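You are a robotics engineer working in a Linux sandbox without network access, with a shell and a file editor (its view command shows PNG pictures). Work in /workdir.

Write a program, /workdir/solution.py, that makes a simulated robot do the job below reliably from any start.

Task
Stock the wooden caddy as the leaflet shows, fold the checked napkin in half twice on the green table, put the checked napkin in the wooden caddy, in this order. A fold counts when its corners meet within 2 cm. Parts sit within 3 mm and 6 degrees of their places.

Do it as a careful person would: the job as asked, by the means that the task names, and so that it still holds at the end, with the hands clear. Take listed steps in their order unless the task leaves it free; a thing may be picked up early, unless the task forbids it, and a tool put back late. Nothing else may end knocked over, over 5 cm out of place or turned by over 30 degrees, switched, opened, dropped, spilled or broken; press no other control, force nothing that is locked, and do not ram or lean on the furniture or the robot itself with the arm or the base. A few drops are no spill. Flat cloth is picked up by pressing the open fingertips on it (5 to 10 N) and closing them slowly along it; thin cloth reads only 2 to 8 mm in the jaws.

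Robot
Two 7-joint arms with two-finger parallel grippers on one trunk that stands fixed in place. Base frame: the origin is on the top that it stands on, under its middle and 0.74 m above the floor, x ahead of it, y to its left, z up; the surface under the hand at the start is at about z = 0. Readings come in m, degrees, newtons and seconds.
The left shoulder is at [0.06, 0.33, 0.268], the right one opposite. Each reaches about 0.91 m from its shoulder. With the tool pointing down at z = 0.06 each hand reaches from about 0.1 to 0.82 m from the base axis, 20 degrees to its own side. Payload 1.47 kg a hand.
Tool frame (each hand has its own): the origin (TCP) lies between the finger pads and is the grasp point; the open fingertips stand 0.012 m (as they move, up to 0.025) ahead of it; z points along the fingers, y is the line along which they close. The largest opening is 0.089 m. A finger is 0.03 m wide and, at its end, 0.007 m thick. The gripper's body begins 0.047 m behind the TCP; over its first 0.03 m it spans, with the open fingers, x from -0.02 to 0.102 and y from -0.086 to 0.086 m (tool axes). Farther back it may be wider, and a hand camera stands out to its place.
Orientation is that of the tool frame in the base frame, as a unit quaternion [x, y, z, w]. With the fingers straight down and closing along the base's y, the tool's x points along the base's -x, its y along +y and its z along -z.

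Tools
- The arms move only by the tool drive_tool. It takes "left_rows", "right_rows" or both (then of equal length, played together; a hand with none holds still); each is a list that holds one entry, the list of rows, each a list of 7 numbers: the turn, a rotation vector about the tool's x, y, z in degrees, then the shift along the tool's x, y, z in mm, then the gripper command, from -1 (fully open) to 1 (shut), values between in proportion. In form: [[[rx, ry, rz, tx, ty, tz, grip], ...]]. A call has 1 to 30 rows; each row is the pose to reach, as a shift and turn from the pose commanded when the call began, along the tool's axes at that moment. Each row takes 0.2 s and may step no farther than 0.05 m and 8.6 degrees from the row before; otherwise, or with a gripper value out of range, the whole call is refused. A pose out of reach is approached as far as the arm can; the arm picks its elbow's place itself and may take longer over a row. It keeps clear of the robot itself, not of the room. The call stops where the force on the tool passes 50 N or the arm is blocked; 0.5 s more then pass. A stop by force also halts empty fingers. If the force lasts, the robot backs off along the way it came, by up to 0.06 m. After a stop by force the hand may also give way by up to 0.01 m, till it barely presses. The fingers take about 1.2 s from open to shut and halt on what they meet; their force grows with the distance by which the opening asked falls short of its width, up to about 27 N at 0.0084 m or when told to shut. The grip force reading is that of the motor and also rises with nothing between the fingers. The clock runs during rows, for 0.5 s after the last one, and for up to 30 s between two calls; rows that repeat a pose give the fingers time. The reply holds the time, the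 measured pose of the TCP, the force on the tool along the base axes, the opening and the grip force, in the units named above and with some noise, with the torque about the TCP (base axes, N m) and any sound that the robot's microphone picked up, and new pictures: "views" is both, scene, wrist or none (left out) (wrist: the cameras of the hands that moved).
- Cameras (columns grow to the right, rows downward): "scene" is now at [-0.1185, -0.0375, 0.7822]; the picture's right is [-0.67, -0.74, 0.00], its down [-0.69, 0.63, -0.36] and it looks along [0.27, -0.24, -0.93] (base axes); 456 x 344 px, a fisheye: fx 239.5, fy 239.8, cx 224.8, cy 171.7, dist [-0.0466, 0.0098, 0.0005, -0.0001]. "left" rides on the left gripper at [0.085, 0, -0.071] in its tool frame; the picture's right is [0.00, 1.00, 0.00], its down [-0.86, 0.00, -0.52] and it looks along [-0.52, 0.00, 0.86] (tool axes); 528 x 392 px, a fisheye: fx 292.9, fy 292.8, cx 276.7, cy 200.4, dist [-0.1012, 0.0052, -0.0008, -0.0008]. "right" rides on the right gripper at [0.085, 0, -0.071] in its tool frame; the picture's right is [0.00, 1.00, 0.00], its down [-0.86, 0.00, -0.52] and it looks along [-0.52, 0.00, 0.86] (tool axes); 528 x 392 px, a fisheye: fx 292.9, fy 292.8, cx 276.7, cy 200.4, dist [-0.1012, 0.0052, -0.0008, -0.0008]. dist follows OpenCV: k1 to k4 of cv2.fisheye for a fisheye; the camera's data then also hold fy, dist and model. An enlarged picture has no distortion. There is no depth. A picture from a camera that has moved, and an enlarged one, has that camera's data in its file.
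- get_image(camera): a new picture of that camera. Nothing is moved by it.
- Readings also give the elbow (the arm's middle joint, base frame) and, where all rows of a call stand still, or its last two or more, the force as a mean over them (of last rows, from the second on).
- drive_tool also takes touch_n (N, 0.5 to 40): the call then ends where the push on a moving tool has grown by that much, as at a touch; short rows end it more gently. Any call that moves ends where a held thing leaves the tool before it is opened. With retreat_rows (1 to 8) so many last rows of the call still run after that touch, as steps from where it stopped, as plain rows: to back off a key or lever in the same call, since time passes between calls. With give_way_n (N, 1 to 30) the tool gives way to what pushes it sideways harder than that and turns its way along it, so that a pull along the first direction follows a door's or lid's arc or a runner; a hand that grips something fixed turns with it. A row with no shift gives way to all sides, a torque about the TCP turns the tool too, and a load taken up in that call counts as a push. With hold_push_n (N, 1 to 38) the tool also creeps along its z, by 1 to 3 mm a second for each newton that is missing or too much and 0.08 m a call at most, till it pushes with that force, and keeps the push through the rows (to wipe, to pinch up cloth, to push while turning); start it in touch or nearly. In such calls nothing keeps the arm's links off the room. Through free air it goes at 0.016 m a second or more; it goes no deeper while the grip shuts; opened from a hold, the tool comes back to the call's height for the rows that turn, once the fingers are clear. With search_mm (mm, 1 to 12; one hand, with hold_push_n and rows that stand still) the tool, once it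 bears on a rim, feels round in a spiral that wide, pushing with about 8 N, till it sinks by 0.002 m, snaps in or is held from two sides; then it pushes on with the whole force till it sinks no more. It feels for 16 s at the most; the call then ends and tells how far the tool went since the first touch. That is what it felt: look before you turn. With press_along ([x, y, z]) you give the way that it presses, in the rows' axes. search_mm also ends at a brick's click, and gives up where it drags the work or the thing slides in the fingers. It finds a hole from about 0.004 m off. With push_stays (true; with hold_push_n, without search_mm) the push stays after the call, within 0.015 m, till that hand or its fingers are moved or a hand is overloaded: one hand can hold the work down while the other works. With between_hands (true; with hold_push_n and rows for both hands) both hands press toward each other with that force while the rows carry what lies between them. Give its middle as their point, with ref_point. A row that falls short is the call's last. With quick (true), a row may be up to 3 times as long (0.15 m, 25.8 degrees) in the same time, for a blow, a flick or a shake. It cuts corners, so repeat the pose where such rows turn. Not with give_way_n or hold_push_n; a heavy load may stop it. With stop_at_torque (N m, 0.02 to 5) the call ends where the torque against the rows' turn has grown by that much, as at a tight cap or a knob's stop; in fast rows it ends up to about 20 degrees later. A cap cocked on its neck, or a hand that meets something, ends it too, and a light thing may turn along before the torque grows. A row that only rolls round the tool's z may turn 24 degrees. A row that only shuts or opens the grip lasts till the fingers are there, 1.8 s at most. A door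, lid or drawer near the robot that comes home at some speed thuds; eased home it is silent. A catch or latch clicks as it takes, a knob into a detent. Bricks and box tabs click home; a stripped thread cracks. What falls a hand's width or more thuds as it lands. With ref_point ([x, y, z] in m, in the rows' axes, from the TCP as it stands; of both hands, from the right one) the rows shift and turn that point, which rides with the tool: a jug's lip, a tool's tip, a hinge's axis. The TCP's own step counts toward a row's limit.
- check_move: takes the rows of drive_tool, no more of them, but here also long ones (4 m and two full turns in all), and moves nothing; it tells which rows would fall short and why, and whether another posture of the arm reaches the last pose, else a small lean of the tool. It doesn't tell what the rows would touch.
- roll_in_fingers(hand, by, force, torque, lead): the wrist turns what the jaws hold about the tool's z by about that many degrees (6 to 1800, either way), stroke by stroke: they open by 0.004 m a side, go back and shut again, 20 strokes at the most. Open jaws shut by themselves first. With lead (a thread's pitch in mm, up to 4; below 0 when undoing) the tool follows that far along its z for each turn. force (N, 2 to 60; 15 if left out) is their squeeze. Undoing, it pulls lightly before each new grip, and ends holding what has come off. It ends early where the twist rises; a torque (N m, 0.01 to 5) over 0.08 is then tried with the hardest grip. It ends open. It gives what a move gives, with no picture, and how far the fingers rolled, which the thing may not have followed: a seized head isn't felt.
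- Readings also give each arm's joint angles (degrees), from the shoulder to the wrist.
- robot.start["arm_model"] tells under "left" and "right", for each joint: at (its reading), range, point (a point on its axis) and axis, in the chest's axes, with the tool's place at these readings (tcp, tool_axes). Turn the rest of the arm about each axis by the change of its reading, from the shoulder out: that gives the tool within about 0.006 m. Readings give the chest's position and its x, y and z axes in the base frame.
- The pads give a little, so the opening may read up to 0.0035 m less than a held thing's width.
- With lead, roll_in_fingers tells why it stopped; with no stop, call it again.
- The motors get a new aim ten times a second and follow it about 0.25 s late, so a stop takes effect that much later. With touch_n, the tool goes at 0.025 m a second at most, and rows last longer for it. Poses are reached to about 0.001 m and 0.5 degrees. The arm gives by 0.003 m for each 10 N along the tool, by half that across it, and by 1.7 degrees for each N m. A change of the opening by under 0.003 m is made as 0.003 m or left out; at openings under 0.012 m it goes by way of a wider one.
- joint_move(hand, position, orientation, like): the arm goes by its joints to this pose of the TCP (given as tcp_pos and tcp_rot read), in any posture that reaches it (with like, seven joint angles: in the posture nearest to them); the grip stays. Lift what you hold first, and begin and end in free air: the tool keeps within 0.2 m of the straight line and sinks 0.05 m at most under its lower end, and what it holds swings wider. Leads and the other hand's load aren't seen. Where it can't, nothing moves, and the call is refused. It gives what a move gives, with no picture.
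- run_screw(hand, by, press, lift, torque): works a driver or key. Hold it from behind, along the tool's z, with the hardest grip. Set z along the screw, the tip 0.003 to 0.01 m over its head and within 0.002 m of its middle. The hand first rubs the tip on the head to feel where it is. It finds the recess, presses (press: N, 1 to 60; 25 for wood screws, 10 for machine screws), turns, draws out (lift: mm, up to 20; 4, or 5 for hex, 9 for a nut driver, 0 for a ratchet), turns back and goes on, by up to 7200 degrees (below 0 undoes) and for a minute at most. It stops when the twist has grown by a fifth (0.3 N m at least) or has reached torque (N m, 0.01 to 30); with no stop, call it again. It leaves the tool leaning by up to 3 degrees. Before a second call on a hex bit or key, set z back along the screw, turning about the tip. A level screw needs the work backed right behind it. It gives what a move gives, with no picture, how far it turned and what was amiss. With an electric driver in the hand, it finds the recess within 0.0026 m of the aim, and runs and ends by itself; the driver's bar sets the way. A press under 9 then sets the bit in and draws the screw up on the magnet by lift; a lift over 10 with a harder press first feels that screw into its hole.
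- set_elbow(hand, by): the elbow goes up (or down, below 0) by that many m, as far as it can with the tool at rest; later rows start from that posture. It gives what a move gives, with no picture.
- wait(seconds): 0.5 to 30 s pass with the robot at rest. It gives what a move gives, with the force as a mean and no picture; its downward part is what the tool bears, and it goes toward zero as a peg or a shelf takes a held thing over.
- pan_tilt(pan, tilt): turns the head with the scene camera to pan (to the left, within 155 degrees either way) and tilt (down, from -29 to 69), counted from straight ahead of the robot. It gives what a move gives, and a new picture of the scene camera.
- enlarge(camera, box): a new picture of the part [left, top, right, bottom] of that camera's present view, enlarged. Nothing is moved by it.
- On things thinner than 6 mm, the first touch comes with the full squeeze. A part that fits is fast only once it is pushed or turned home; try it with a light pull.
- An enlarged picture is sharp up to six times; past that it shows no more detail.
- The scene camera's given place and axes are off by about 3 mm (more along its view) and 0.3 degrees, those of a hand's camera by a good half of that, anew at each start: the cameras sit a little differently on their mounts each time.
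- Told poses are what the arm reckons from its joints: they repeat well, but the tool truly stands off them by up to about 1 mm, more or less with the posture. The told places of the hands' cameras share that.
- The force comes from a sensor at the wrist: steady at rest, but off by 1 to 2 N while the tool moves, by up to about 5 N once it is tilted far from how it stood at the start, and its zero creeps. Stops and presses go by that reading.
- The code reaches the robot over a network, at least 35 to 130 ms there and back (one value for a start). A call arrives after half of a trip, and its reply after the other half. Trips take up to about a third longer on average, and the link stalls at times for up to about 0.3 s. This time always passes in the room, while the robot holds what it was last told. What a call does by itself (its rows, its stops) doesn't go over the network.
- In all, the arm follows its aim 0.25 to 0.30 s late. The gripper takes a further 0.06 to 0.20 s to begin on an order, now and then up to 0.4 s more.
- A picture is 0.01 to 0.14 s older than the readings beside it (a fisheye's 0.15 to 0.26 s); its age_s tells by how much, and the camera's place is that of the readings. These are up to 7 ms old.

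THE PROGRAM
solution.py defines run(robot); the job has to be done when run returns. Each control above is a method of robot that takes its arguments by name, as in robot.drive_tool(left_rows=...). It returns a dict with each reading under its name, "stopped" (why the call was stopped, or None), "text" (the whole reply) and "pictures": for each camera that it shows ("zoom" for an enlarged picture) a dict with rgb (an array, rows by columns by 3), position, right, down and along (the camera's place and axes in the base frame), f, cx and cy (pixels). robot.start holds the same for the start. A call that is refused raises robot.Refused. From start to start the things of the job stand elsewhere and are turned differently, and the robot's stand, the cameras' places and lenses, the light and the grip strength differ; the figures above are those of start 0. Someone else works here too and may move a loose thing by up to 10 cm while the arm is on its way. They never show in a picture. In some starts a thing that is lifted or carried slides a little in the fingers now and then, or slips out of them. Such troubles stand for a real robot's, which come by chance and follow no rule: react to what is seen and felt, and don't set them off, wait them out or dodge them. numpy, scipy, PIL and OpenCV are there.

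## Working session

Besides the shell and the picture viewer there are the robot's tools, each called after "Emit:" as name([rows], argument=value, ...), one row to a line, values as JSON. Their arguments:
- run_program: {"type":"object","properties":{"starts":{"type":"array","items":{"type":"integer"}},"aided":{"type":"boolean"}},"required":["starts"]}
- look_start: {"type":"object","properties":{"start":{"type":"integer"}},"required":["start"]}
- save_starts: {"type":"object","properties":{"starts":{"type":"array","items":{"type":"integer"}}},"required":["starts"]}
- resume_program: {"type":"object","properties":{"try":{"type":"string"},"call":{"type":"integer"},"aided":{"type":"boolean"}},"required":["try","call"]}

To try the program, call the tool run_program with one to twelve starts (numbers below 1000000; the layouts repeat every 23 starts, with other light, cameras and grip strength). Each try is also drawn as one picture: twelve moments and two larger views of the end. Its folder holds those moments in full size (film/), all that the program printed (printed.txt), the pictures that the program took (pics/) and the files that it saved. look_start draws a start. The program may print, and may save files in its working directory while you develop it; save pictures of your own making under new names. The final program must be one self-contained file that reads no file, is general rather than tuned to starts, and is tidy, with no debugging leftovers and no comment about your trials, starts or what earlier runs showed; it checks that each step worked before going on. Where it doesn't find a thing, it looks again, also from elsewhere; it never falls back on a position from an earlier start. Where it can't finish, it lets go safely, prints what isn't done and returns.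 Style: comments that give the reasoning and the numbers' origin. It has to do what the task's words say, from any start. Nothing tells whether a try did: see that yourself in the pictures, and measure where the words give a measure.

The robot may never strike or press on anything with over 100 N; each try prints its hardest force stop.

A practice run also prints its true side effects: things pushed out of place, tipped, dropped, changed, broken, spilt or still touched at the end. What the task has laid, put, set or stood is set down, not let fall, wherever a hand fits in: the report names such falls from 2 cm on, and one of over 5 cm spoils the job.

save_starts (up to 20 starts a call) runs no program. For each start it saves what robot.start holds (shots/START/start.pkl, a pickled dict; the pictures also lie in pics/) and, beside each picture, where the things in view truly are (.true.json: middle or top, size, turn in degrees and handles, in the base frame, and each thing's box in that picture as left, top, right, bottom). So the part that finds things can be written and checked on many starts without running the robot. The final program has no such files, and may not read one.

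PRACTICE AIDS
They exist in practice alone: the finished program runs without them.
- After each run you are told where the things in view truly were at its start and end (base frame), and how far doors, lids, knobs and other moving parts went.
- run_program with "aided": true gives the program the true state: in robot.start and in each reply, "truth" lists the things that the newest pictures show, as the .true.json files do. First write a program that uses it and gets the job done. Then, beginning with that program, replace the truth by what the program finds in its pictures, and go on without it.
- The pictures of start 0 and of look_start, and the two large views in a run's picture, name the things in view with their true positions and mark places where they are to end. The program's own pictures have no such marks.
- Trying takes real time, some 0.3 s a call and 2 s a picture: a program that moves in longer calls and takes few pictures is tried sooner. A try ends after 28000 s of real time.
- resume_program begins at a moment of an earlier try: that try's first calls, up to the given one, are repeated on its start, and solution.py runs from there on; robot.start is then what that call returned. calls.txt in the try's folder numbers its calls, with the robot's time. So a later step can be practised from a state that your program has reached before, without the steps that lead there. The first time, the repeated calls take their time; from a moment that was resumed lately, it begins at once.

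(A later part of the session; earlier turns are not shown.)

```bash
cd /workdir && ls && cat dev/lib0.py
```

```text
dev
pics
runs
shots
solution.py
start0
tmp
import time, pickle
import numpy as np, cv2
from scipy.spatial.transform import Rotation as Rot, Slerp

def unit(v):
    v=np.asarray(v,float); return v/np.linalg.norm(v)
def down(yaw, tilt=0.0, roll=0.0):
    """tool pointing down; yaw = heading of tool's -x (the camera looks that way); tilt leans fingers toward heading"""
    return Rot.from_euler('z',yaw,degrees=True)*Rot.from_euler('y',180-tilt,degrees=True)*Rot.from_euler('x',roll,degrees=True)
class Bot:
    def __init__(s,robot):
        s.r=robot; s.last=robot.start if 'left_tcp_pos' in robot.start else robot.wait(seconds=0.5); s.n=0
        s.grip={h:(-1.0 if s.last[h+'_gripper_width']>0.08 else 1-2*s.last[h+'_gripper_width']/0.089 if s.last[h+'_grasp_force']<3 else 1.0) for h in('left','right')}
        s.st=dict(s.last)
    def upd(s,r):
        s.last=r; s.st.update(r); return r
    def pos(s,h): return np.array(s.st[h+'_tcp_pos'])
    def rot(s,h): return Rot.from_quat(s.st[h+'_tcp_rot'])
    def play(s,paths,views='none',**kw):
        """paths: hand -> list of (pos, rot, grip)"""
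        n=max(len(p) for p in paths.values())
        base={h:(s.pos(h),s.rot(h)) for h in paths}
        for i in range(0,n,30):
            a={}
            for h,p in paths.items():
                p=p+[p[-1]]*(n-len(p)); p0,R0=base[h]
                a[h+'_rows']=[[[*map(float,(R0.inv()*R).as_rotvec(degrees=True)),*map(float,1000*R0.inv().apply(q-p0)),float(g)] for q,R,g in p[i:i+30]]]
                q,R,g=p[i:i+30][-1]; base[h]=(np.array(q),R); s.grip[h]=g
            r=s.upd(s.r.drive_tool(views=views if i+30>=n else 'none',**a,**kw))
            if r['stopped']:
                print('stopped:',r['stopped'][:90]) if 'touch_n' not in kw else 0; break
        return r
    def line(s,h,way,step=0.04,astep=7.5,start=None,grip=None):
        p,R=start or (s.pos(h),s.rot(h)); out=[]; g=s.grip[h] if grip is None else grip
        for q,Q in way:
            q=p if q is None else np.array(q,float); Q=R if Q is None else Q
            d=(R.inv()*Q).as_rotvec()
            n=int(max(1,np.ceil(np.linalg.norm(q-p)/step),np.ceil(np.degrees(np.linalg.norm(d))/astep)))
            out+=[(p+(q-p)*k/n,R*Rot.from_rotvec(d*k/n),g) for k in range(1,n+1)]
            p,R=q,Q
        return out
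    def go(s,h,p=None,R=None,step=0.04,grip=None,**kw):
        r=s.play({h:s.line(h,[(p,R)],step,grip=grip)},**kw)
        if p is not None and np.linalg.norm(s.pos(h)-p)>0.009 and not r['stopped']: print('SHORT',h,np.round(s.pos(h)-p,4), [l for l in r['text'].split('\n') if 'reach' in l])
        return r
    def pic(s,c):
        return s.r.get_image(camera=c)['pictures'][c]
    def show(s,h):
        print(h,np.round(s.pos(h),4),'F',s.st[h+'_force'],'w',s.st[h+'_gripper_width'],'gf',s.st[h+'_grasp_force'],'J',s.st[h+'_joint angles'],'t',s.st['clock'])

class Kin:
    def __init__(s,start,h):
        m=start['arm_model'][h]; c=np.array(start['chest position'])
        s.at=np.array(m['at']); s.rng=np.array(m['range']); s.pt=np.array(m['point'])+c
        s.ax=np.array([unit(a) for a in m['axis']]); s.tcp=np.array(m['tcp'])+c
        s.R=Rot.from_matrix(np.array(m['tool_axes']).T).as_matrix()
    def fk(s,q):
        R=np.eye(3); t=np.zeros(3); P=[];A=[]
        for p,a,d in zip(s.pt,s.ax,np.radians(np.asarray(q)-s.at)):
            P.append(R@p+t);A.append(R@a)
            M=cv2.Rodrigues(a*d)[0]; t=t+R@(p-M@p); R=R@M
        return R@s.tcp+t,R@s.R,np.array(P),np.array(A)
    def ik(s,p,Rr,q0,pref=None):
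        q=np.array(q0,float); Rm=Rr.as_matrix()
        for i in range(200):
            t,R,P,A=s.fk(q)
            e=np.r_[p-t,0.3*Rot.from_matrix(Rm@R.T).as_rotvec()]
            J=np.vstack([np.cross(A,t-P).T,0.3*A.T])
            Ji=J.T@np.linalg.inv(J@J.T+1e-5*np.eye(6))
            d=Ji@e
            z=np.zeros(7); z[2]=-0.3*np.radians(q[2]-(pref or 0))
            d=d+(np.eye(7)-Ji@J)@z
            d*=min(1,0.2/max(abs(d).max(),1e-9))
            q=np.clip(q+np.degrees(d),s.rng[:,0],s.rng[:,1])
            if abs(d).max()<1e-4: break
        return q,np.linalg.norm(e)

def jgo(b,h,p,R,j7=None):
    if not hasattr(b,'K'): b.K={a:Kin(ARM,a) for a in('left','right')}
    K=b.K[h]; s=1 if h=='right' else -1
    az=np.degrees(np.arctan2(p[1]+s*0.33,p[0]-0.06))
    best=None
    for w in ([-120,0,120] if j7 is None else [j7]):
        q,e=K.ik(np.array(p),R,[s*az,10,0,110,0,60,w])
        c=e*1e4+abs(q[6])*0.01+abs(q[2])
        if best is None or c<best[0]: best=(c,q)
    r=b.upd(b.r.joint_move(hand=h,position=list(map(float,p)),orientation=list(map(float,R.as_quat())),like=list(map(float,best[1]))))
    if r['stopped']: print('jstop',r['stopped'])
    return r
def project(c,P):
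    d=np.asarray(P,float)-c['position']; x,y,z=d@c['right'],d@c['down'],d@c['along']
    if c.get('model')=='fisheye':
        r=np.hypot(x,y)+1e-12; t=np.arctan2(r,z); k=c['dist']
        s=t*(1+k[0]*t**2+k[1]*t**4+k[2]*t**6+k[3]*t**8)/r
    else: s=1/z
    return np.stack([c['cx']+c['f']*x*s,c['cy']+c.get('fy',c['f'])*y*s],-1)
def zoom(b,c,P,pad=4):
    uv=project(c[1],P); lo=uv.min(0)-pad; hi=uv.max(0)+pad
    H,W=c[1]['rgb'].shape[:2]
    box=[int(max(0,lo[0])),int(max(0,lo[1])),int(min(W,hi[0])),int(min(H,hi[1]))]
    return b.r.enlarge(camera=c[0],box=box)['pictures']['zoom']
def ab(a,b,z=0.0): return np.array([(b-a)*0.70711,(a+b)*0.70711,z])
ARM={'arm_model': {'left': {'at': [30.16, 10.52, 11.82, 92.89, -2.17, 76.85, -137.72], 'range': [[-175.0, 175.0], [-116.0, 118.0], [-175.0, 175.0], [-3.0, 181.0], [-175.0, 175.0], [-95.0, 178.0], [-175.0, 175.0]], 'point': [[0.06, 0.33, 0.0], [0.06, 0.33, 0.0], [0.1062, 0.3031, 0.2881], [0.1445, 0.2685, 0.2787], [0.4063, 0.0344, 0.2761], [0.4063, 0.0344, 0.2761], [0.4625, -0.0167, 0.179]], 'axis': [[0.0, 0.0, -1.0], [0.5023, 0.8647, 0.0], [-0.1578, 0.0917, -0.9832], [0.6659, 0.7451, -0.0374], [-0.7203, 0.6551, 0.2279], [0.6728, 0.7399, -0.0005], [0.0007, 0.0001, 1.0]], 'slides': [False, False, False, False, False, False, False], 'tcp': [0.4624, -0.0168, 0.0292], 'tool_axes': [[-1.0, 0.0, 0.0007], [0.0, 1.0, -0.0001], [-0.0007, -0.0001, -1.0]]}, 'right': {'at': [-69.02, -22.89, 38.52, 126.43, 14.67, 72.22, 142.62], 'range': [[-175.0, 175.0], [-116.0, 118.0], [-175.0, 175.0], [-3.0, 181.0], [-175.0, 175.0], [-95.0, 178.0], [-175.0, 175.0]], 'point': [[0.06, -0.33, 0.0], [0.06, -0.33, 0.0], [0.0192, -0.2236, 0.27], [0.0633, -0.2472, 0.2859], [0.3529, -0.4432, 0.2539], [0.3529, -0.4432, 0.2539], [0.4136, -0.4895, 0.1571]], 'axis':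 [[0.0, 0.0, 1.0], [0.9337, 0.3581, 0.0], [-0.1393, 0.3632, 0.9213], [0.5251, 0.8158, -0.2422], [0.7582, -0.5777, -0.3022], [0.6059, 0.7956, -0.0009], [0.0021, -0.0026, -1.0]], 'slides': [False, False, False, False, False, False, False], 'tcp': [0.4139, -0.4899, 0.0073], 'tool_axes': [[-1.0, -0.0015, -0.0021], [-0.0015, 1.0, -0.0026], [0.0021, -0.0026, -1.0]]}}, 'chest position': [-0.0001, 0.0002, 0.2681]}
def gcmd(w): return float(np.clip(1-2*w/0.089,-1,1))
def truth(b,name='checked napkin',r=None):
    r=r or b.r.get_image(camera='scene')
    for t in r.get('truth',{}).get('things',[]) if isinstance(r.get('truth'),dict) else r.get('truth',[]):
        if t['name']==name: return t
def snap(b,tag='',pts=None):
    r=b.r.get_image(camera='scene'); t=truth(b,r=r)
    if t: print('TRUE',tag,t['own_corners'],'open',t['lies_open'],'top',t['top_z'])
    z=zoom(b,('scene',r['pictures']['scene']),pts or [[x,y,0] for x in (0.0,0.5) for y in(-0.25,0.25)])
    return t,z
def st(b,h): return f"{h} {np.round(b.pos(h),4)} F{b.st[h+'_force']} w {b.st[h+'_gripper_width']} gf {b.st[h+'_grasp_force']} t {b.st['clock']}"
def pinch(b,h,p,R,w=0.05,push=7,nclose=8,lift=0.03,z0=0.03,v=False):
    p=np.array([p[0],p[1],0.0])
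    b.play({h:b.line(h,[(p+[0,0,0.08],R),(p+[0,0,z0+0.01],R),(p+[0,0,z0],R)],grip=gcmd(w))})
    q=(b.pos(h),b.rot(h))
    r=b.play({h:[(*q,gcmd(w))]*8},hold_push_n=push)
    if v: print('  pressed',st(b,h))
    q=(b.pos(h),b.rot(h))
    r=b.play({h:[(*q,g) for g in np.linspace(gcmd(w),1,nclose)]+[(*q,1)]*2},hold_push_n=push)
    if v: print('  closed',st(b,h))
    if lift: b.go(h,b.pos(h)+[0,0,lift])
    print('pinch',st(b,h))
    return b.st[h+'_gripper_width']>0.0008
def both(b,wl,wr,step=0.03,grip=None,**kw):
    """paired waypoints"""
    P={'left':[], 'right':[]}; cur={h:(b.pos(h),b.rot(h)) for h in P}
    for l,r in zip(wl,wr):
        tg={'left':l,'right':r}
        tg={h:(cur[h][0] if t[0] is None else np.array(t[0],float),cur[h][1] if t[1] is None else t[1]) for h,t in tg.items()}
        n=int(max(1,*[max(np.ceil(np.linalg.norm(tg[h][0]-cur[h][0])/step),np.ceil(np.degrees((cur[h][1].inv()*tg[h][1]).magnitude())/7)) for h in P]))
        for h in P:
            d=(cur[h][1].inv()*tg[h][1]).as_rotvec()
            P[h]+=[(cur[h][0]+(tg[h][0]-cur[h][0])*k/n,cur[h][1]*Rot.from_rotvec(d*k/n),b.grip[h] if grip is None else grip) for k in range(1,n+1)]
        cur=tg
    r=b.play(P,**kw)
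    for h in P:
        if np.linalg.norm(b.pos(h)-cur[h][0])>0.005: print('SHORT',h,np.round(b.pos(h)-cur[h][0],3),[l for l in r['text'].split('\n') if 'reach' in l])
    return r
IDX={(0.4624, -0.0169, 0.2972): 0, (0.4617, -0.0314, 0.3497): 1, (0.4623, -0.0084, 0.2998): 2, (0.462, -0.0273, 0.3345): 3, (0.3884, -0.0516, 0.3072): 4, (0.4631, -0.0003, 0.3517): 5, (0.4594, -0.0556, 0.2593): 6, (0.3856, -0.0672, 0.3259): 7, (0.3888, -0.0491, 0.2877): 8, (0.4618, -0.0276, 0.2679): 9, (0.4616, -0.0295, 0.2942): 10, (0.3165, -0.0455, 0.3668): 11, (0.4617, -0.0334, 0.2991): 12, (0.3872, -0.0578, 0.2994): 13, (0.5322, 0.0039, 0.2807): 14, (0.4626, -0.0045, 0.359): 15, (0.3864, -0.0627, 0.2865): 16, (0.4632, -0.0071, 0.3423): 17, (0.3183, -0.0313, 0.3667): 18, (0.4569, -0.0726, 0.2665): 19, (0.4632, 0.0065, 0.3008): 20, (0.4629, 0.002, 0.3414): 21, (0.4628, -0.0074, 0.2937): 22}
def idx(robot):
    p=np.array(robot.start['left_tcp_pos']); return min((np.linalg.norm(p-k),v) for k,v in IDX.items())[1]
def dirv(a): return np.array([np.cos(np.radians(a)),np.sin(np.radians(a)),0])
def stretch(b,lim=1.5,maxd=0.1):
    for k in range(int(maxd/0.008)):
        u=unit(b.pos('left')-b.pos('right'))
        f=(np.array(b.st['right_force'])-b.st['left_force'])@u/2
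        if f>lim/2: break
        both(b,[(b.pos('left')+u*0.004,None)],[(b.pos('right')-u*0.004,None)])
    D=np.linalg.norm(b.pos('left')-b.pos('right')); print('stretched',round(D,4),round(f,1)); return D-0.002*f
TIP=0.025
def tipgo(p,R): return np.array(p,float)-R.apply([0,0,TIP]),R
def heading(v): return np.degrees(np.arctan2(v[1],v[0]))
def lean(R,toward,deg):
    """hand's body leans toward that horizontal direction"""
    return Rot.from_rotvec(np.cross([0,0,1],unit(toward))*np.radians(deg))*R
def pinch2(b,h,edge,out,R,eo=0.005,w=0.04,push=7,bias=0.0,lift=0.0,z0=0.031,pin=1.0):
    """edge: point on the hem; out: outward direction; inner finger stays"""
    edge=np.array([edge[0],edge[1],0.0]); p=edge-out*(eo+w/2); R=lean(R,out,bias)
    b.play({h:b.line(h,[tipgo(p+[0,0,0.055],R),tipgo(p+[0,0,z0-0.015],R),tipgo(p+[0,0,z0-0.025],R)],grip=gcmd(w))})
    q=(b.pos(h),b.rot(h))
    r=b.play({h:[(*q,gcmd(w))]*6},hold_push_n=push)
    q,Q=(b.pos(h),b.rot(h))
    ws=list(np.linspace(w,0.013,int((w-0.013)/0.0036)+1))[1:]
    rows=[(q-out*pin*(w-x)/2,Q,gcmd(x)) for x in ws]+[(q-out*pin*(w-0.008)/2,Q,1)]+[(q-out*pin*(w-0.003)/2,Q,1)]*3
    r=b.play({h:rows},hold_push_n=push)
    if lift: b.go(h,b.pos(h)+[0,0,lift])
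    print('pinch',st(b,h),r['stopped'])
    return b.st[h+'_gripper_width']>0.0008
def spread0(b):
    robot=b.r
    jgo(b,'left',[0.30,0.2,0.25],down(180))
    b.go('right',[0.45,-0.45,0.40])
    jgo(b,'right',[0.35,-0.2,0.3],down(180))
    robot.pan_tilt(pan=0,tilt=69)
    ok=pinch2(b,'left',[0.168,0.155],dirv(94),down(184),eo=0.0,w=0.05,lift=0.02)
    ok&=pinch2(b,'right',[0.12,-0.092],dirv(260),down(170),eo=0.0,w=0.05,lift=0.02)
    if not ok: return False
    both(b,[([0.22,0.12,0.15],down(180)),([0.25,0.125,0.40],None)],[([0.2,-0.09,0.15],down(180)),([0.25,-0.125,0.40],None)])
    D=stretch(b)-0.002
    def pr(bb,z,yaw=225): return (ab(-0.19+D/2,bb,z),down(yaw)),(ab(-0.19-D/2,bb,z),down(yaw))
    W=[pr(0.35,0.40),pr(0.35,0.33),pr(0.28,0.24),pr(0.14,0.08),pr(0.085,0.035)]
    both(b,[w[0] for w in W],[w[1] for w in W])
    both(b,[(None,None)]*3,[(None,None)]*3,grip=gcmd(0.05))
    park(b)
    return True
def park(b):
    both(b,[(b.pos('left')+[0,0,0.08],None),([0.35,0.3,0.25],down(160))],[(b.pos('right')+[0,0,0.08],None),([0.42,-0.32,0.25],down(160))])
def pinch3(b,h,p,R,w=0.05,push=7,lift=0.006,z0=0.008,hover=0.05):
    p=np.array([p[0],p[1],0.0])
    b.play({h:b.line(h,[tipgo(p+[0,0,hover],R),tipgo(p+[0,0,z0+0.008],R),tipgo(p+[0,0,z0],R)],grip=gcmd(w))})
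    if np.linalg.norm(tip(b,h)-p-[0,0,z0])>0.005: print('PINCH SHORT',tip(b,h)-p,[l for l in b.last['text'].split('\n') if 'reach' in l])
    q=(b.pos(h),b.rot(h))
    r=b.play({h:[(*q,gcmd(w))]*6},hold_push_n=push)
    q=(b.pos(h),b.rot(h))
    ws=list(np.linspace(w,0.013,int((w-0.013)/0.005)+1))[1:]
    r=b.play({h:[(*q,gcmd(x)) for x in ws]+[(*q,1)]*2},hold_push_n=push)
    g=b.st[h+'_grasp_force']
    if lift: b.go(h,b.pos(h)+[0,0,lift])
    print('pinch',h,np.round(tip(b,h)-p,4),b.st[h+'_gripper_width'],g,b.st[h+'_grasp_force'],r['stopped'] or '')
    return b.st[h+'_gripper_width']>0.0008
def tip(b,h): return b.pos(h)+b.rot(h).apply([0,0,TIP])
def spread0(b):
    robot=b.r
    jgo(b,'left',[0.30,0.2,0.25],down(180))
    b.go('right',[0.45,-0.45,0.40])
    jgo(b,'right',[0.35,-0.2,0.3],down(180))
    robot.pan_tilt(pan=0,tilt=69)
    ok=pinch3(b,'left',np.array([0.168,0.155,0])+0.026*dirv(-86),down(184),w=0.056,lift=0.02)
    ok&=pinch3(b,'right',np.array([0.12,-0.092,0])+0.026*dirv(80),down(170),w=0.056,lift=0.02)
    if not ok: return False
    both(b,[([0.22,0.12,0.15],down(180)),([0.25,0.122,0.40],None)],[([0.2,-0.09,0.15],down(180)),([0.25,-0.122,0.40],None)])
    D=stretch(b)
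    def pr(bb,z,yaw=225): return (ab(-0.185+D/2,bb,z),down(yaw)),(ab(-0.185-D/2,bb,z),down(yaw))
    W=[pr(0.34,0.40),pr(0.34,0.33),pr(0.27,0.24),pr(0.13,0.08),pr(0.08,0.035)]
    both(b,[w[0] for w in W],[w[1] for w in W])
    both(b,[(None,None)]*3,[(None,None)]*3,grip=gcmd(0.05))
    park(b)
    return True
def park(b):
    both(b,[(b.pos('left')+[0,0,0.08],None),([0.36,0.3,0.22],down(160))],[(b.pos('right')+[0,0,0.08],None),([0.42,-0.32,0.22],down(160))])
def pair(b,way,D,Rs,step=0.03,**kw):
    """way: list of (mid tip point, line direction right->left, lean vector deg)"""
    W={h:[tipgo(np.array(m)+s*D/2*u,lean(Rs(h,u),l,np.linalg.norm(l)) if np.linalg.norm(l) else Rs(h,u)) for m,u,l in way] for h,s in(('left',1),('right',-1))}
    return both(b,W['left'],W['right'],step=step,**kw)
def miss(t):
    C=np.array(t['own_corners']); print('  gaps mm',{f'{i}{j}':int(1000*np.linalg.norm(C[i]-C[j])) for i in range(4) for j in range(i) if np.linalg.norm(C[i]-C[j])<0.12})
UA=ab(1,0); UB=ab(0,1); Z0=np.zeros(3)
< truncated lines 239-261 >
...p(float,(R0.inv()*R).as_rotvec(degrees=True)),*map(float,1000*R0.inv().apply(q-p0)),float(b.grip[h])] for q,R in w]]
    return b.r.check_move(**a)
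def pinch5(b,h,edge,out,R,e=0.03,gap=0.008,push=7,bias=2.0,lift=0.0,pin=1.0,dw=0.0036,film=0):
    w=e+gap; edge=np.array([edge[0],edge[1],0.0]); p=edge+out*(gap-w/2); R=lean(R,out,bias)
    b.play({h:b.line(h,[tipgo(p+[0,0,0.05],R),tipgo(p+[0,0,0.016],R),tipgo(p+[0,0,0.006],R)],grip=gcmd(w))})
    q=(b.pos(h),b.rot(h))
    r=b.play({h:[(*q,gcmd(w))]*8},hold_push_n=push)
    s0=f"{np.round(1000*(tip(b,h)-p),1)} F{b.st[h+'_force']} T{b.st[h+'_wrist_torque']}"
    q,Q=(b.pos(h),b.rot(h))
    ws=list(np.linspace(w,0.013,int((w-0.013)/dw)+1))[1:]
    rows=[(q-out*pin*(w-x)/2,Q,gcmd(x)) for x in ws]+[(q-out*pin*(w-0.003)/2,Q,gcmd(0.013))]
    if film:
        jaws(b,h)
        n=len(rows); cuts=[0,n//3,2*n//3,n]
        for i in range(3):
            dz=b.pos(h)[2]-q[2]
            b.play({h:[(x+[0,0,dz],y,g) for x,y,g in rows[cuts[i]:cuts[i+1]]]},hold_push_n=push); jaws(b,h)
    else: r=b.play({h:rows},hold_push_n=push)
    r=b.play({h:[(b.pos(h),b.rot(h),1)]})
    if film: jaws(b,h)
    if lift: b.go(h,b.pos(h)+[0,0,lift])
    if film: jaws(b,h)
    print('pinch',h,s0,'w',b.st[h+'_gripper_width'],b.st[h+'_grasp_force'],r['stopped'] or '')
    return b.st[h+'_gripper_width']>0.0005
def toab(p): p=np.array(p); return np.stack([(p[...,1]-p[...,0])*0.70711,(p[...,0]+p[...,1])*0.70711],-1)
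def corners(b,tag=''):
    r=b.r.get_image(camera='scene'); t=truth(b,r=r); C=np.array(t['own_corners'])
    z=zoom(b,('scene',r['pictures']['scene']),[ab(a,bb) for a in (-0.38,0.02) for bb in(0.08,0.34)] if tag!='tray' else [ab(a,bb) for a in (-0.68,-0.35) for bb in(0.02,0.34)])
    print(tag,'ab',np.round(1000*toab(C)).astype(int).tolist(),'z',np.round(1000*C[:,2]).astype(int).tolist(),'open',t['lies_open'],'top',t['top_z'],{f'{i}{j}':int(1000*np.linalg.norm(C[i]-C[j])) for i in range(4) for j in range(i) if np.linalg.norm(C[i]-C[j])<0.12})
    return C*[1,1,0]
def tips(b,ways,step=0.03,**kw):
    return both(b,[tipgo(*w) for w in ways['left']],[tipgo(*w) for w in ways['right']],step=step,**kw)
def release(b,hs,out,w=0.04,shift=1.0):
    """open; the inner finger stays"""
    P={}
    for h in hs:
        p,R=b.pos(h),b.rot(h); o=out[h] if isinstance(out,dict) else out
        P[h]=[(p+o*shift*x/2,R,gcmd(x)) for x in np.linspace(0.013,w,5)]
        P[h]+=[P[h][-1]]*2
    b.play(P)
def fold1(b,e=0.026,inset=0.015,a0=-0.185,b0=0.13,zr=0.006):
    jgo(b,'left',[0.22,0.16,0.2],down(49))
    b.go('right',[0.45,-0.45,0.40])
    jgo(b,'right',[0.25,-0.15,0.2],down(125))
    b.r.pan_tilt(pan=0,tilt=69)
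    C=np.array(truth(b)['own_corners'])*[1,1,0]
    ok=pinch5(b,'left',C[3]+inset*dirv(229),dirv(139),down(49),e=e,lift=0.02); jaws(b,'left')
    ok&=pinch5(b,'right',C[2]+inset*dirv(125),dirv(215),down(125),e=e,lift=0.02); jaws(b,'right')
    if not ok: return False
    tips(b,{'left':[([0.2,0.13,0.12],down(75)),([0.24,0.135,0.25],down(90)),(ab(a0+0.135,b0,0.38),down(135))],'right':[([0.17,-0.1,0.12],down(110)),([0.2,-0.135,0.25],down(100)),(ab(a0-0.135,b0,0.38),down(135))]})
    D=stretch(b)
    R=down(135)
    W=[(b0,0.34),(b0+0.01,0.315),(b0+0.07,0.245),(b0+0.2,0.125)]
    tips(b,{h:[(ab(a0+s*D/2,x,z),R) for x,z in W] for h,s in(('left',1),('right',-1))})
    C=corners(b,'laid')
    u=unit(C[0]-C[1]); back=np.cross(u,[0,0,1]); back*=np.sign(back@UB); m=(C[0]+C[1])/2; R=down(heading(u))
    W=[(0.15,0.13),(0.09,0.10),(0.05,0.06),(e-0.002,0.02),(e-0.002,zr)]
    tips(b,{h:[(m+u*s*D/2+back*x+[0,0,z],R) for x,z in W] for h,s in(('left',1),('right',-1))},step=0.02)

    release(b,['left','right'],-back)
    park(b)
    return True
def park(b):
    both(b,[(b.pos('left')+[0,0,0.08],None),([0.36,0.3,0.22],down(180))],[(b.pos('right')+[0,0,0.08],None),([0.42,-0.32,0.22],down(180))])
def wrench(b,h): return np.array(b.st[h+'_force']),np.array(b.st[h+'_wrist_torque'])
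def cop(b,h,zero):
    F,T=wrench(b,h); F=F-zero[0]; T=T-zero[1]
    r=np.array([(-TIP*F[0]-T[1])/F[2],(T[0]-TIP*F[1])/F[2],0]); return r,F
def pinch6(b,h,edge,out,R,e=0.03,gap=0.006,t=0.001,push=8,lift=0.0,dw=0.0036,film=0,pin=1.0,hover=0.05,maxb=12):
    """t: how much higher the inner fingertip stands than the outer one"""
    w=e+gap; edge=np.array([edge[0],edge[1],0.0]); p=edge+out*(gap-w/2)
    def Rw(x): return lean(R,out,min(maxb,np.degrees(t/(x+0.009)))+1e-6)
    b.play({h:b.line(h,[tipgo(p+[0,0,hover],Rw(w)),tipgo(p+[0,0,0.018],Rw(w)),tipgo(p+[0,0,0.005+t],Rw(w))],grip=gcmd(w))})
    z=wrench(b,h)
    b.play({h:[(b.pos(h),b.rot(h),gcmd(w))]*7},hold_push_n=push)
    r,F=cop(b,h,z); s0=f"z{1000*tip(b,h)[2]:.1f} cop{1000*r@out:.0f} F{F[2]:.1f}"
    q=tip(b,h); E=b.rot(h)*Rw(w).inv()
    ws=list(np.linspace(w,0.013,int((w-0.013)/dw)+1))[1:]
    rows=[(*tipgo(q-out*pin*(w-x)/2,E*Rw(x)),gcmd(x)) for x in ws]
    rows+=[(*rows[-1][:2],1)]*2
    if film: jaws(b,h)
    r=b.play({h:rows},hold_push_n=push)
    w1=b.st[h+'_gripper_width']
    if lift: r=b.go(h,b.pos(h)+[0,0,lift])
    if film: jaws(b,h)
    print('pinch',h,s0,'w',w1,b.st[h+'_gripper_width'],b.st[h+'_grasp_force'],r['stopped'] or '')
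    return b.st[h+'_gripper_width']>0.0005
def fold1(b,e=0.026,inset=0.015,a0=-0.185,b0=0.13,zr=0.006,**kw):
    C=np.array(truth(b)['own_corners'])*[1,1,0]
    ok=pinch6(b,'left',C[3]+inset*dirv(229),dirv(139),down(49),e=e,lift=0.02,**kw)
    ok&=pinch6(b,'right',C[2]+inset*dirv(125),dirv(215),down(125),e=e,lift=0.02,**kw)
    if not ok: return False
    tips(b,{'left':[([0.2,0.13,0.12],down(75)),([0.24,0.135,0.25],down(90)),(ab(a0+0.135,b0,0.38),down(135))],'right':[([0.17,-0.1,0.12],down(110)),([0.2,-0.135,0.25],down(100)),(ab(a0-0.135,b0,0.38),down(135))]})
    D=stretch(b)
    R=down(135)
    W=[(b0,0.34),(b0+0.01,0.315),(b0+0.07,0.245),(b0+0.2,0.125)]
    tips(b,{h:[(ab(a0+s*D/2,x,z),R) for x,z in W] for h,s in(('left',1),('right',-1))})
    C=corners(b,'laid')
    u=unit(C[0]-C[1]); back=np.cross(u,[0,0,1]); back*=np.sign(back@UB); m=(C[0]+C[1])/2; R=down(heading(u))
    W=[(0.15,0.13),(0.09,0.10),(0.05,0.06),(e-0.002,0.02),(e-0.002,zr)]
    tips(b,{h:[(m+u*s*D/2+back*x+[0,0,z],R) for x,z in W] for h,s in(('left',1),('right',-1))},step=0.02)

    release(b,['left','right'],-back)
    park(b)
    return True
def begin(b):
    jgo(b,'left',[0.22,0.16,0.2],down(49))
    b.go('right',[0.45,-0.45,0.40])
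    jgo(b,'right',[0.25,-0.15,0.2],down(125))
    b.r.pan_tilt(pan=0,tilt=69)
def drag(b,h,p,d,R,push=3,z0=0.006,step=0.008):
    p=np.array([p[0],p[1],0.0])
    b.play({h:b.line(h,[tipgo(p+[0,0,0.05],R),tipgo(p+[0,0,z0+0.012],R),tipgo(p+[0,0,z0],R)],grip=gcmd(0.013))})
    b.play({h:[(b.pos(h),b.rot(h),gcmd(0.013))]*6},hold_push_n=push)
    b.play({h:b.line(h,[(b.pos(h)+d,None)],step)},hold_push_n=push)
    b.go(h,b.pos(h)+[0,0,0.04])
def unpinch(b,h,out,w,push=4,pin=1.0):
    b.play({h:[(b.pos(h),b.rot(h),1)]*6},hold_push_n=push)
    p,R=b.pos(h),b.rot(h)
    rows=[(p+out*pin*x/2,R,gcmd(x)) for x in np.linspace(0.013,w,8)]
    r=b.play({h:rows+[rows[-1]]*2},hold_push_n=push)
    b.go(h,b.pos(h)+[0,0,0.03])
def fold1(b,e=0.055,inset=0.015,a0=-0.185,b0=0.13,zr=0.008,gap=-0.006,mode=0,**kw):
    C=np.array(truth(b)['own_corners'])*[1,1,0]
    drag(b,'right',C[2]+0.016*dirv(125)-0.016*dirv(215),0.04*dirv(215),down(125))
    C=corners(b,'dragged')
    ok=pinch6(b,'left',C[3]+inset*dirv(229),dirv(139),down(49),e=e,gap=gap,lift=0.02,**kw)
    ok&=pinch6(b,'right',C[2]+inset*dirv(125),dirv(215),down(125),e=e,gap=gap,lift=0.02,**kw)
    if not ok: return False
    tips(b,{'left':[([0.2,0.13,0.12],down(75)),([0.24,0.135,0.25],down(90)),(ab(a0+0.135,b0,0.36),down(135))],'right':[([0.17,-0.1,0.12],down(110)),([0.2,-0.135,0.25],down(100)),(ab(a0-0.135,b0,0.36),down(135))]})
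    D=stretch(b)
    R=down(135); L=0.33-e
    W=[(b0,L+0.02),(b0+0.01,L-0.005),(b0+0.07,L-0.07),(b0+0.2,L-0.19)]
    tips(b,{h:[(ab(a0+s*D/2,x,z),R) for x,z in W] for h,s in(('left',1),('right',-1))})
    C=corners(b,'laid')
    u=unit(C[0]-C[1]); back=np.cross(u,[0,0,1]); back*=np.sign(back@UB); m=(C[0]+C[1])/2; R=down(heading(u))
    W=[(0.16,0.09),(0.11,0.075),(0.075,0.045),(e,0.02),(e,zr)]
    tips(b,{h:[(m+u*s*D/2+back*x+[0,0,z],R) for x,z in W] for h,s in(('left',1),('right',-1))},step=0.02)

    if mode==0:
        for h in('left','right'): unpinch(b,h,-back,e+gap)
    else: release(b,['left','right'],-back,w=e+gap+0.01)
    park(b)
    return True
def letgo(b,hs,w=0.03,back=0.045):
    b.play({h:[(b.pos(h),b.rot(h),gcmd(0.012))]*2+b.line(h,[(b.pos(h)-b.rot(h).apply([0,0,back])+[0,0,0.006],None)],0.012,grip=gcmd(w)) for h in hs})
def fold1(b,e=0.038,inset=0.015,a0=-0.18,b0=0.325,zr=0.014,gap=0.006,th=40,**kw):
    C=np.array(truth(b)['own_corners'])*[1,1,0]
    drag(b,'right',C[2]+0.016*dirv(125)-0.016*dirv(215),0.04*dirv(215),down(125))
    C=np.array(truth(b)['own_corners'])*[1,1,0]
    ok=pinch6(b,'left',C[3]+inset*dirv(229),dirv(139),down(49),e=e,gap=gap,lift=0.02,**kw)
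    ok&=pinch6(b,'right',C[2]+inset*dirv(125),dirv(215),down(125),e=e,gap=gap,lift=0.02,**kw)
    if not ok: return False
    tips(b,{'left':[([0.2,0.13,0.12],down(75)),([0.24,0.135,0.25],down(90)),(ab(a0+0.14,0.3,0.36),down(135))],'right':[([0.17,-0.1,0.12],down(110)),([0.2,-0.135,0.25],down(100)),(ab(a0-0.14,0.3,0.36),down(135))]})
    D=stretch(b)
    R=down(135); L=0.33-e
    W=[(0.40,L+0.05),(0.40,L-0.06),(0.33,L-0.075),(0.2,0.145),(b0-0.235,0.10)]
    tips(b,{h:[(ab(a0+s*D/2,x,z),R) for x,z in W] for h,s in(('left',1),('right',-1))},step=0.025)
    C=corners(b,'laid')
    u=unit(C[0]-C[1]); fw=np.cross(u,[0,0,1]); fw*=np.sign(fw@UB); m=(C[0]+C[1])/2; R=down(heading(u))
    W=[(0.17,0.125,5),(0.11,0.10,20),(0.065,0.06,th),(e,0.025,th),(e,zr,th)]
    tips(b,{h:[(m+u*s*D/2-fw*x+[0,0,z],lean(R,fw,l)) for x,z,l in W] for h,s in(('left',1),('right',-1))},step=0.02)

    letgo(b,['left','right'])
    park(b)
    return True
def corners(b,tag=''):
    r=b.r.get_image(camera='scene'); t=truth(b,r=r); C=np.array(t['own_corners'])
    z=zoom(b,('scene',r['pictures']['scene']),[ab(a,bb) for a in (-0.38,0.02) for bb in(0.1,0.38)] if tag!='tray' else [ab(a,bb) for a in (-0.68,-0.35) for bb in(0.02,0.34)])
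    print(tag,'ab',np.round(1000*toab(C)).astype(int).tolist(),'z',np.round(1000*C[:,2]).astype(int).tolist(),'open',t['lies_open'],'top',t['top_z'],{f'{i}{j}':int(1000*np.linalg.norm(C[i]-C[j])) for i in range(4) for j in range(i) if np.linalg.norm(C[i]-C[j])<0.12})
    return C*[1,1,0]
def park(b):
    both(b,[(b.pos('left')*[1,1,0]+[0,0,0.11],down(heading(-b.rot('left').apply([1,0,0])))),([0.36,0.3,0.22],down(180))],[(b.pos('right')*[1,1,0]+[0,0,0.11],down(heading(-b.rot('right').apply([1,0,0])))),([0.42,-0.32,0.22],down(180))])
def grab2(b,pl,pr,out,e,t,**kw):
    u=unit(pl-pr); R=down(heading(u)+180)
    ok=pinch6(b,'left',pl,out,R,e=e,t=t,hover=0.08,**kw); jaws(b,'left')
    b.play({'left':b.line('left',[tipgo(tip(b,'left')+[0,0,0.006],lean(R,u,12))])})
    ok&=pinch6(b,'right',pr,out,R,e=e,t=t,hover=0.08,**kw); jaws(b,'right')
    return ok
def fold2(b,C,e=0.04,t=0.002,th=35,zr=0.018,inset=0.008,W=0.163,**kw):
    A=(C[0]+C[3])/2; B=(C[1]+C[2])/2; fw=unit(B-A); u=np.cross([0,0,1],fw); u*=np.sign(u@UB); R=down(heading(u)+180)
    if not grab2(b,A-u*inset,A-u*(W-inset),-fw,e,t,**kw): return False
    S=np.linalg.norm(B-A)-2*e; P={h:tip(b,h)*[1,1,0] for h in('left','right')}
    Wy=[(0.08,0.025,0),(0.28,0.07,3),(0.5,0.10,10),(0.76,0.078,25),(0.94,0.04,th),(1,zr,th)]
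    tips(b,{h:[(P[h]+fw*S*x+[0,0,z],lean(lean(R,u,s),fw,l+1e-6)) for x,z,l in Wy] for h,s in(('left',8),('right',-2))},step=0.02)

    letgo(b,['left','right'])
    park(b)
    return True
def press(b,h,p,R,push=10,n=8,w=0.013,z0=0.008,up=0.04):
    p=np.array([p[0],p[1],0.0])
    b.play({h:b.line(h,[tipgo(p+[0,0,0.05],R),tipgo(p+[0,0,z0+0.012],R),tipgo(p+[0,0,z0],R)],grip=gcmd(w))})
    b.play({h:[(b.pos(h),b.rot(h),gcmd(w))]*n},hold_push_n=push)
    b.go(h,b.pos(h)+[0,0,up])
def tr(b,tag=''):
    t=truth(b); C=np.array(t['own_corners'])
    print(tag,np.round(1000*np.c_[toab(C),C[:,2]]).astype(int).tolist(),t['top_z'],{f'{i}{j}':int(1000*np.linalg.norm(C[i]-C[j])) for i in range(4) for j in range(i) if np.linalg.norm(C[i]-C[j])<0.12})
    return C*[1,1,0]
def up(b,hs,z):
    b.play({h:b.line(h,[(b.pos(h)+[0,0,z],None)]) for h in hs})
def press2(b,P,R,push=10,z0=0.01):
    b.play({h:b.line(h,[tipgo(p+[0,0,0.06],R),tipgo(p+[0,0,z0+0.012],R),tipgo(p+[0,0,z0],R)],grip=gcmd(0.013)) for h,p in P.items()})
    for h in P: b.play({h:[(b.pos(h),b.rot(h),gcmd(0.013))]*7},hold_push_n=push)
    up(b,P,0.05)
def grab2(b,pl,pr,out,e,t,yaw,**kw):
    u=unit(pl-pr); R=down(heading(u)+yaw); P={'left':pl,'right':pr}
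    h1,h2,s=('left','right',1) if yaw else ('right','left',-1)
    b.play({h1:b.line(h1,[tipgo(P[h1]+[0,0,0.1],R)]),h2:b.line(h2,[tipgo(P[h2]-s*u*0.1+[0,0,0.12],R)])})
    ok=pinch6(b,h1,P[h1],out,R,e=e,t=t,hover=0.06,**kw); jaws(b,h1)
    up(b,[h1],0.008)
    b.play({h1:b.line(h1,[tipgo(tip(b,h1)*[1,1,0]+[0,0,0.007],lean(R,s*u,12))])})
    ok&=pinch6(b,h2,P[h2],out,R,e=e,t=t,hover=0.06,**kw); jaws(b,h2)
    up(b,[h2],0.008)
    return ok
def fold2(b,C,e=0.04,t=0.002,th=35,zr=0.018,inset=0.012,W=0.163,over=0.008,**kw):
    A=(C[0]+C[3])/2; B=(C[1]+C[2])/2; fw=unit(B-A); u=np.cross([0,0,1],fw); u*=np.sign(u@UB); R=down(heading(u)+180)
    if not grab2(b,A-u*inset,A-u*(W-inset+0.004),-fw,e,t,180,**kw): return False
    S=np.linalg.norm(B-A)-2*e+over; P={h:tip(b,h)*[1,1,0] for h in('left','right')}
    Wy=[(0.08,0.025,0),(0.28,0.07,3),(0.5,0.10,10),(0.76,0.078,25),(0.94,0.04,th),(1,zr,th)]
    tips(b,{h:[(P[h]+fw*S*x+[0,0,z],lean(lean(R,u,s),fw,l+1e-6)) for x,z,l in Wy] for h,s in(('left',10),('right',-2))},step=0.02)
    letgo(b,['left','right'])
    park(b)
    return True
def carry(b,C,side,flip,e=0.042,t=0.004,W=0.163,inset=0.012,th=30,zr=0.022):
    c=toab(C); a0=c[:,0].min()+0.004; b1=c[:,1].max() if side>0 else c[:,1].mean()-W
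    if not grab2(b,ab(a0+W-inset,b1),ab(a0+inset,b1),side*UB,e,t,0): return False
    R=down(135); P={h:toab(tip(b,h)) for h in('left','right')}; D=P['left'][0]-P['right'][0]; a1=(P['left'][0]+P['right'][0])/2; b0=P['left'][1]; L=W-e
    d=-side if flip else side; am=-0.5
    Wy=[(a1,b0-side*0.06,0.07,0),(a1,b0-side*0.10,L+0.01,0),(a1,b0-side*0.1,L+0.06,0)]
    if d<0: Wy+=[(am,0.35,L+0.06,0),(am,0.35,L+0.015,0),(am,0.26,L-0.03,0.3),(am,0.21,0.06,0.8),(am,0.295-L,0.006+zr,1)]
    else: Wy+=[(am,0.11,L+0.06,0),(am,0.11,L+0.005,0),(am,0.17,L-0.02,0.3),(am,0.225,0.06,0.8),(am,0.13+L,0.006+zr,1)]
    tips(b,{h:[(ab(a+s*D/2,x,z),lean(lean(R,UA,l),d*UB,k*(th if flip else -10)+1e-6)) for a,x,z,k in Wy] for h,s,l in(('left',1,2),('right',-1,-10))},step=0.02)
    if flip: letgo(b,['left','right'])
    else: release(b,['left','right'],d*UB,w=0.05)
    both(b,[(b.pos('left')*[1,1,0]+[0,0,0.16],down(135)),([0.36,0.3,0.22],down(180))],[(b.pos('right')*[1,1,0]-UA*0.03+[0,0,0.16],down(135)),([0.42,-0.45,0.35],down(135))])
    return True
```

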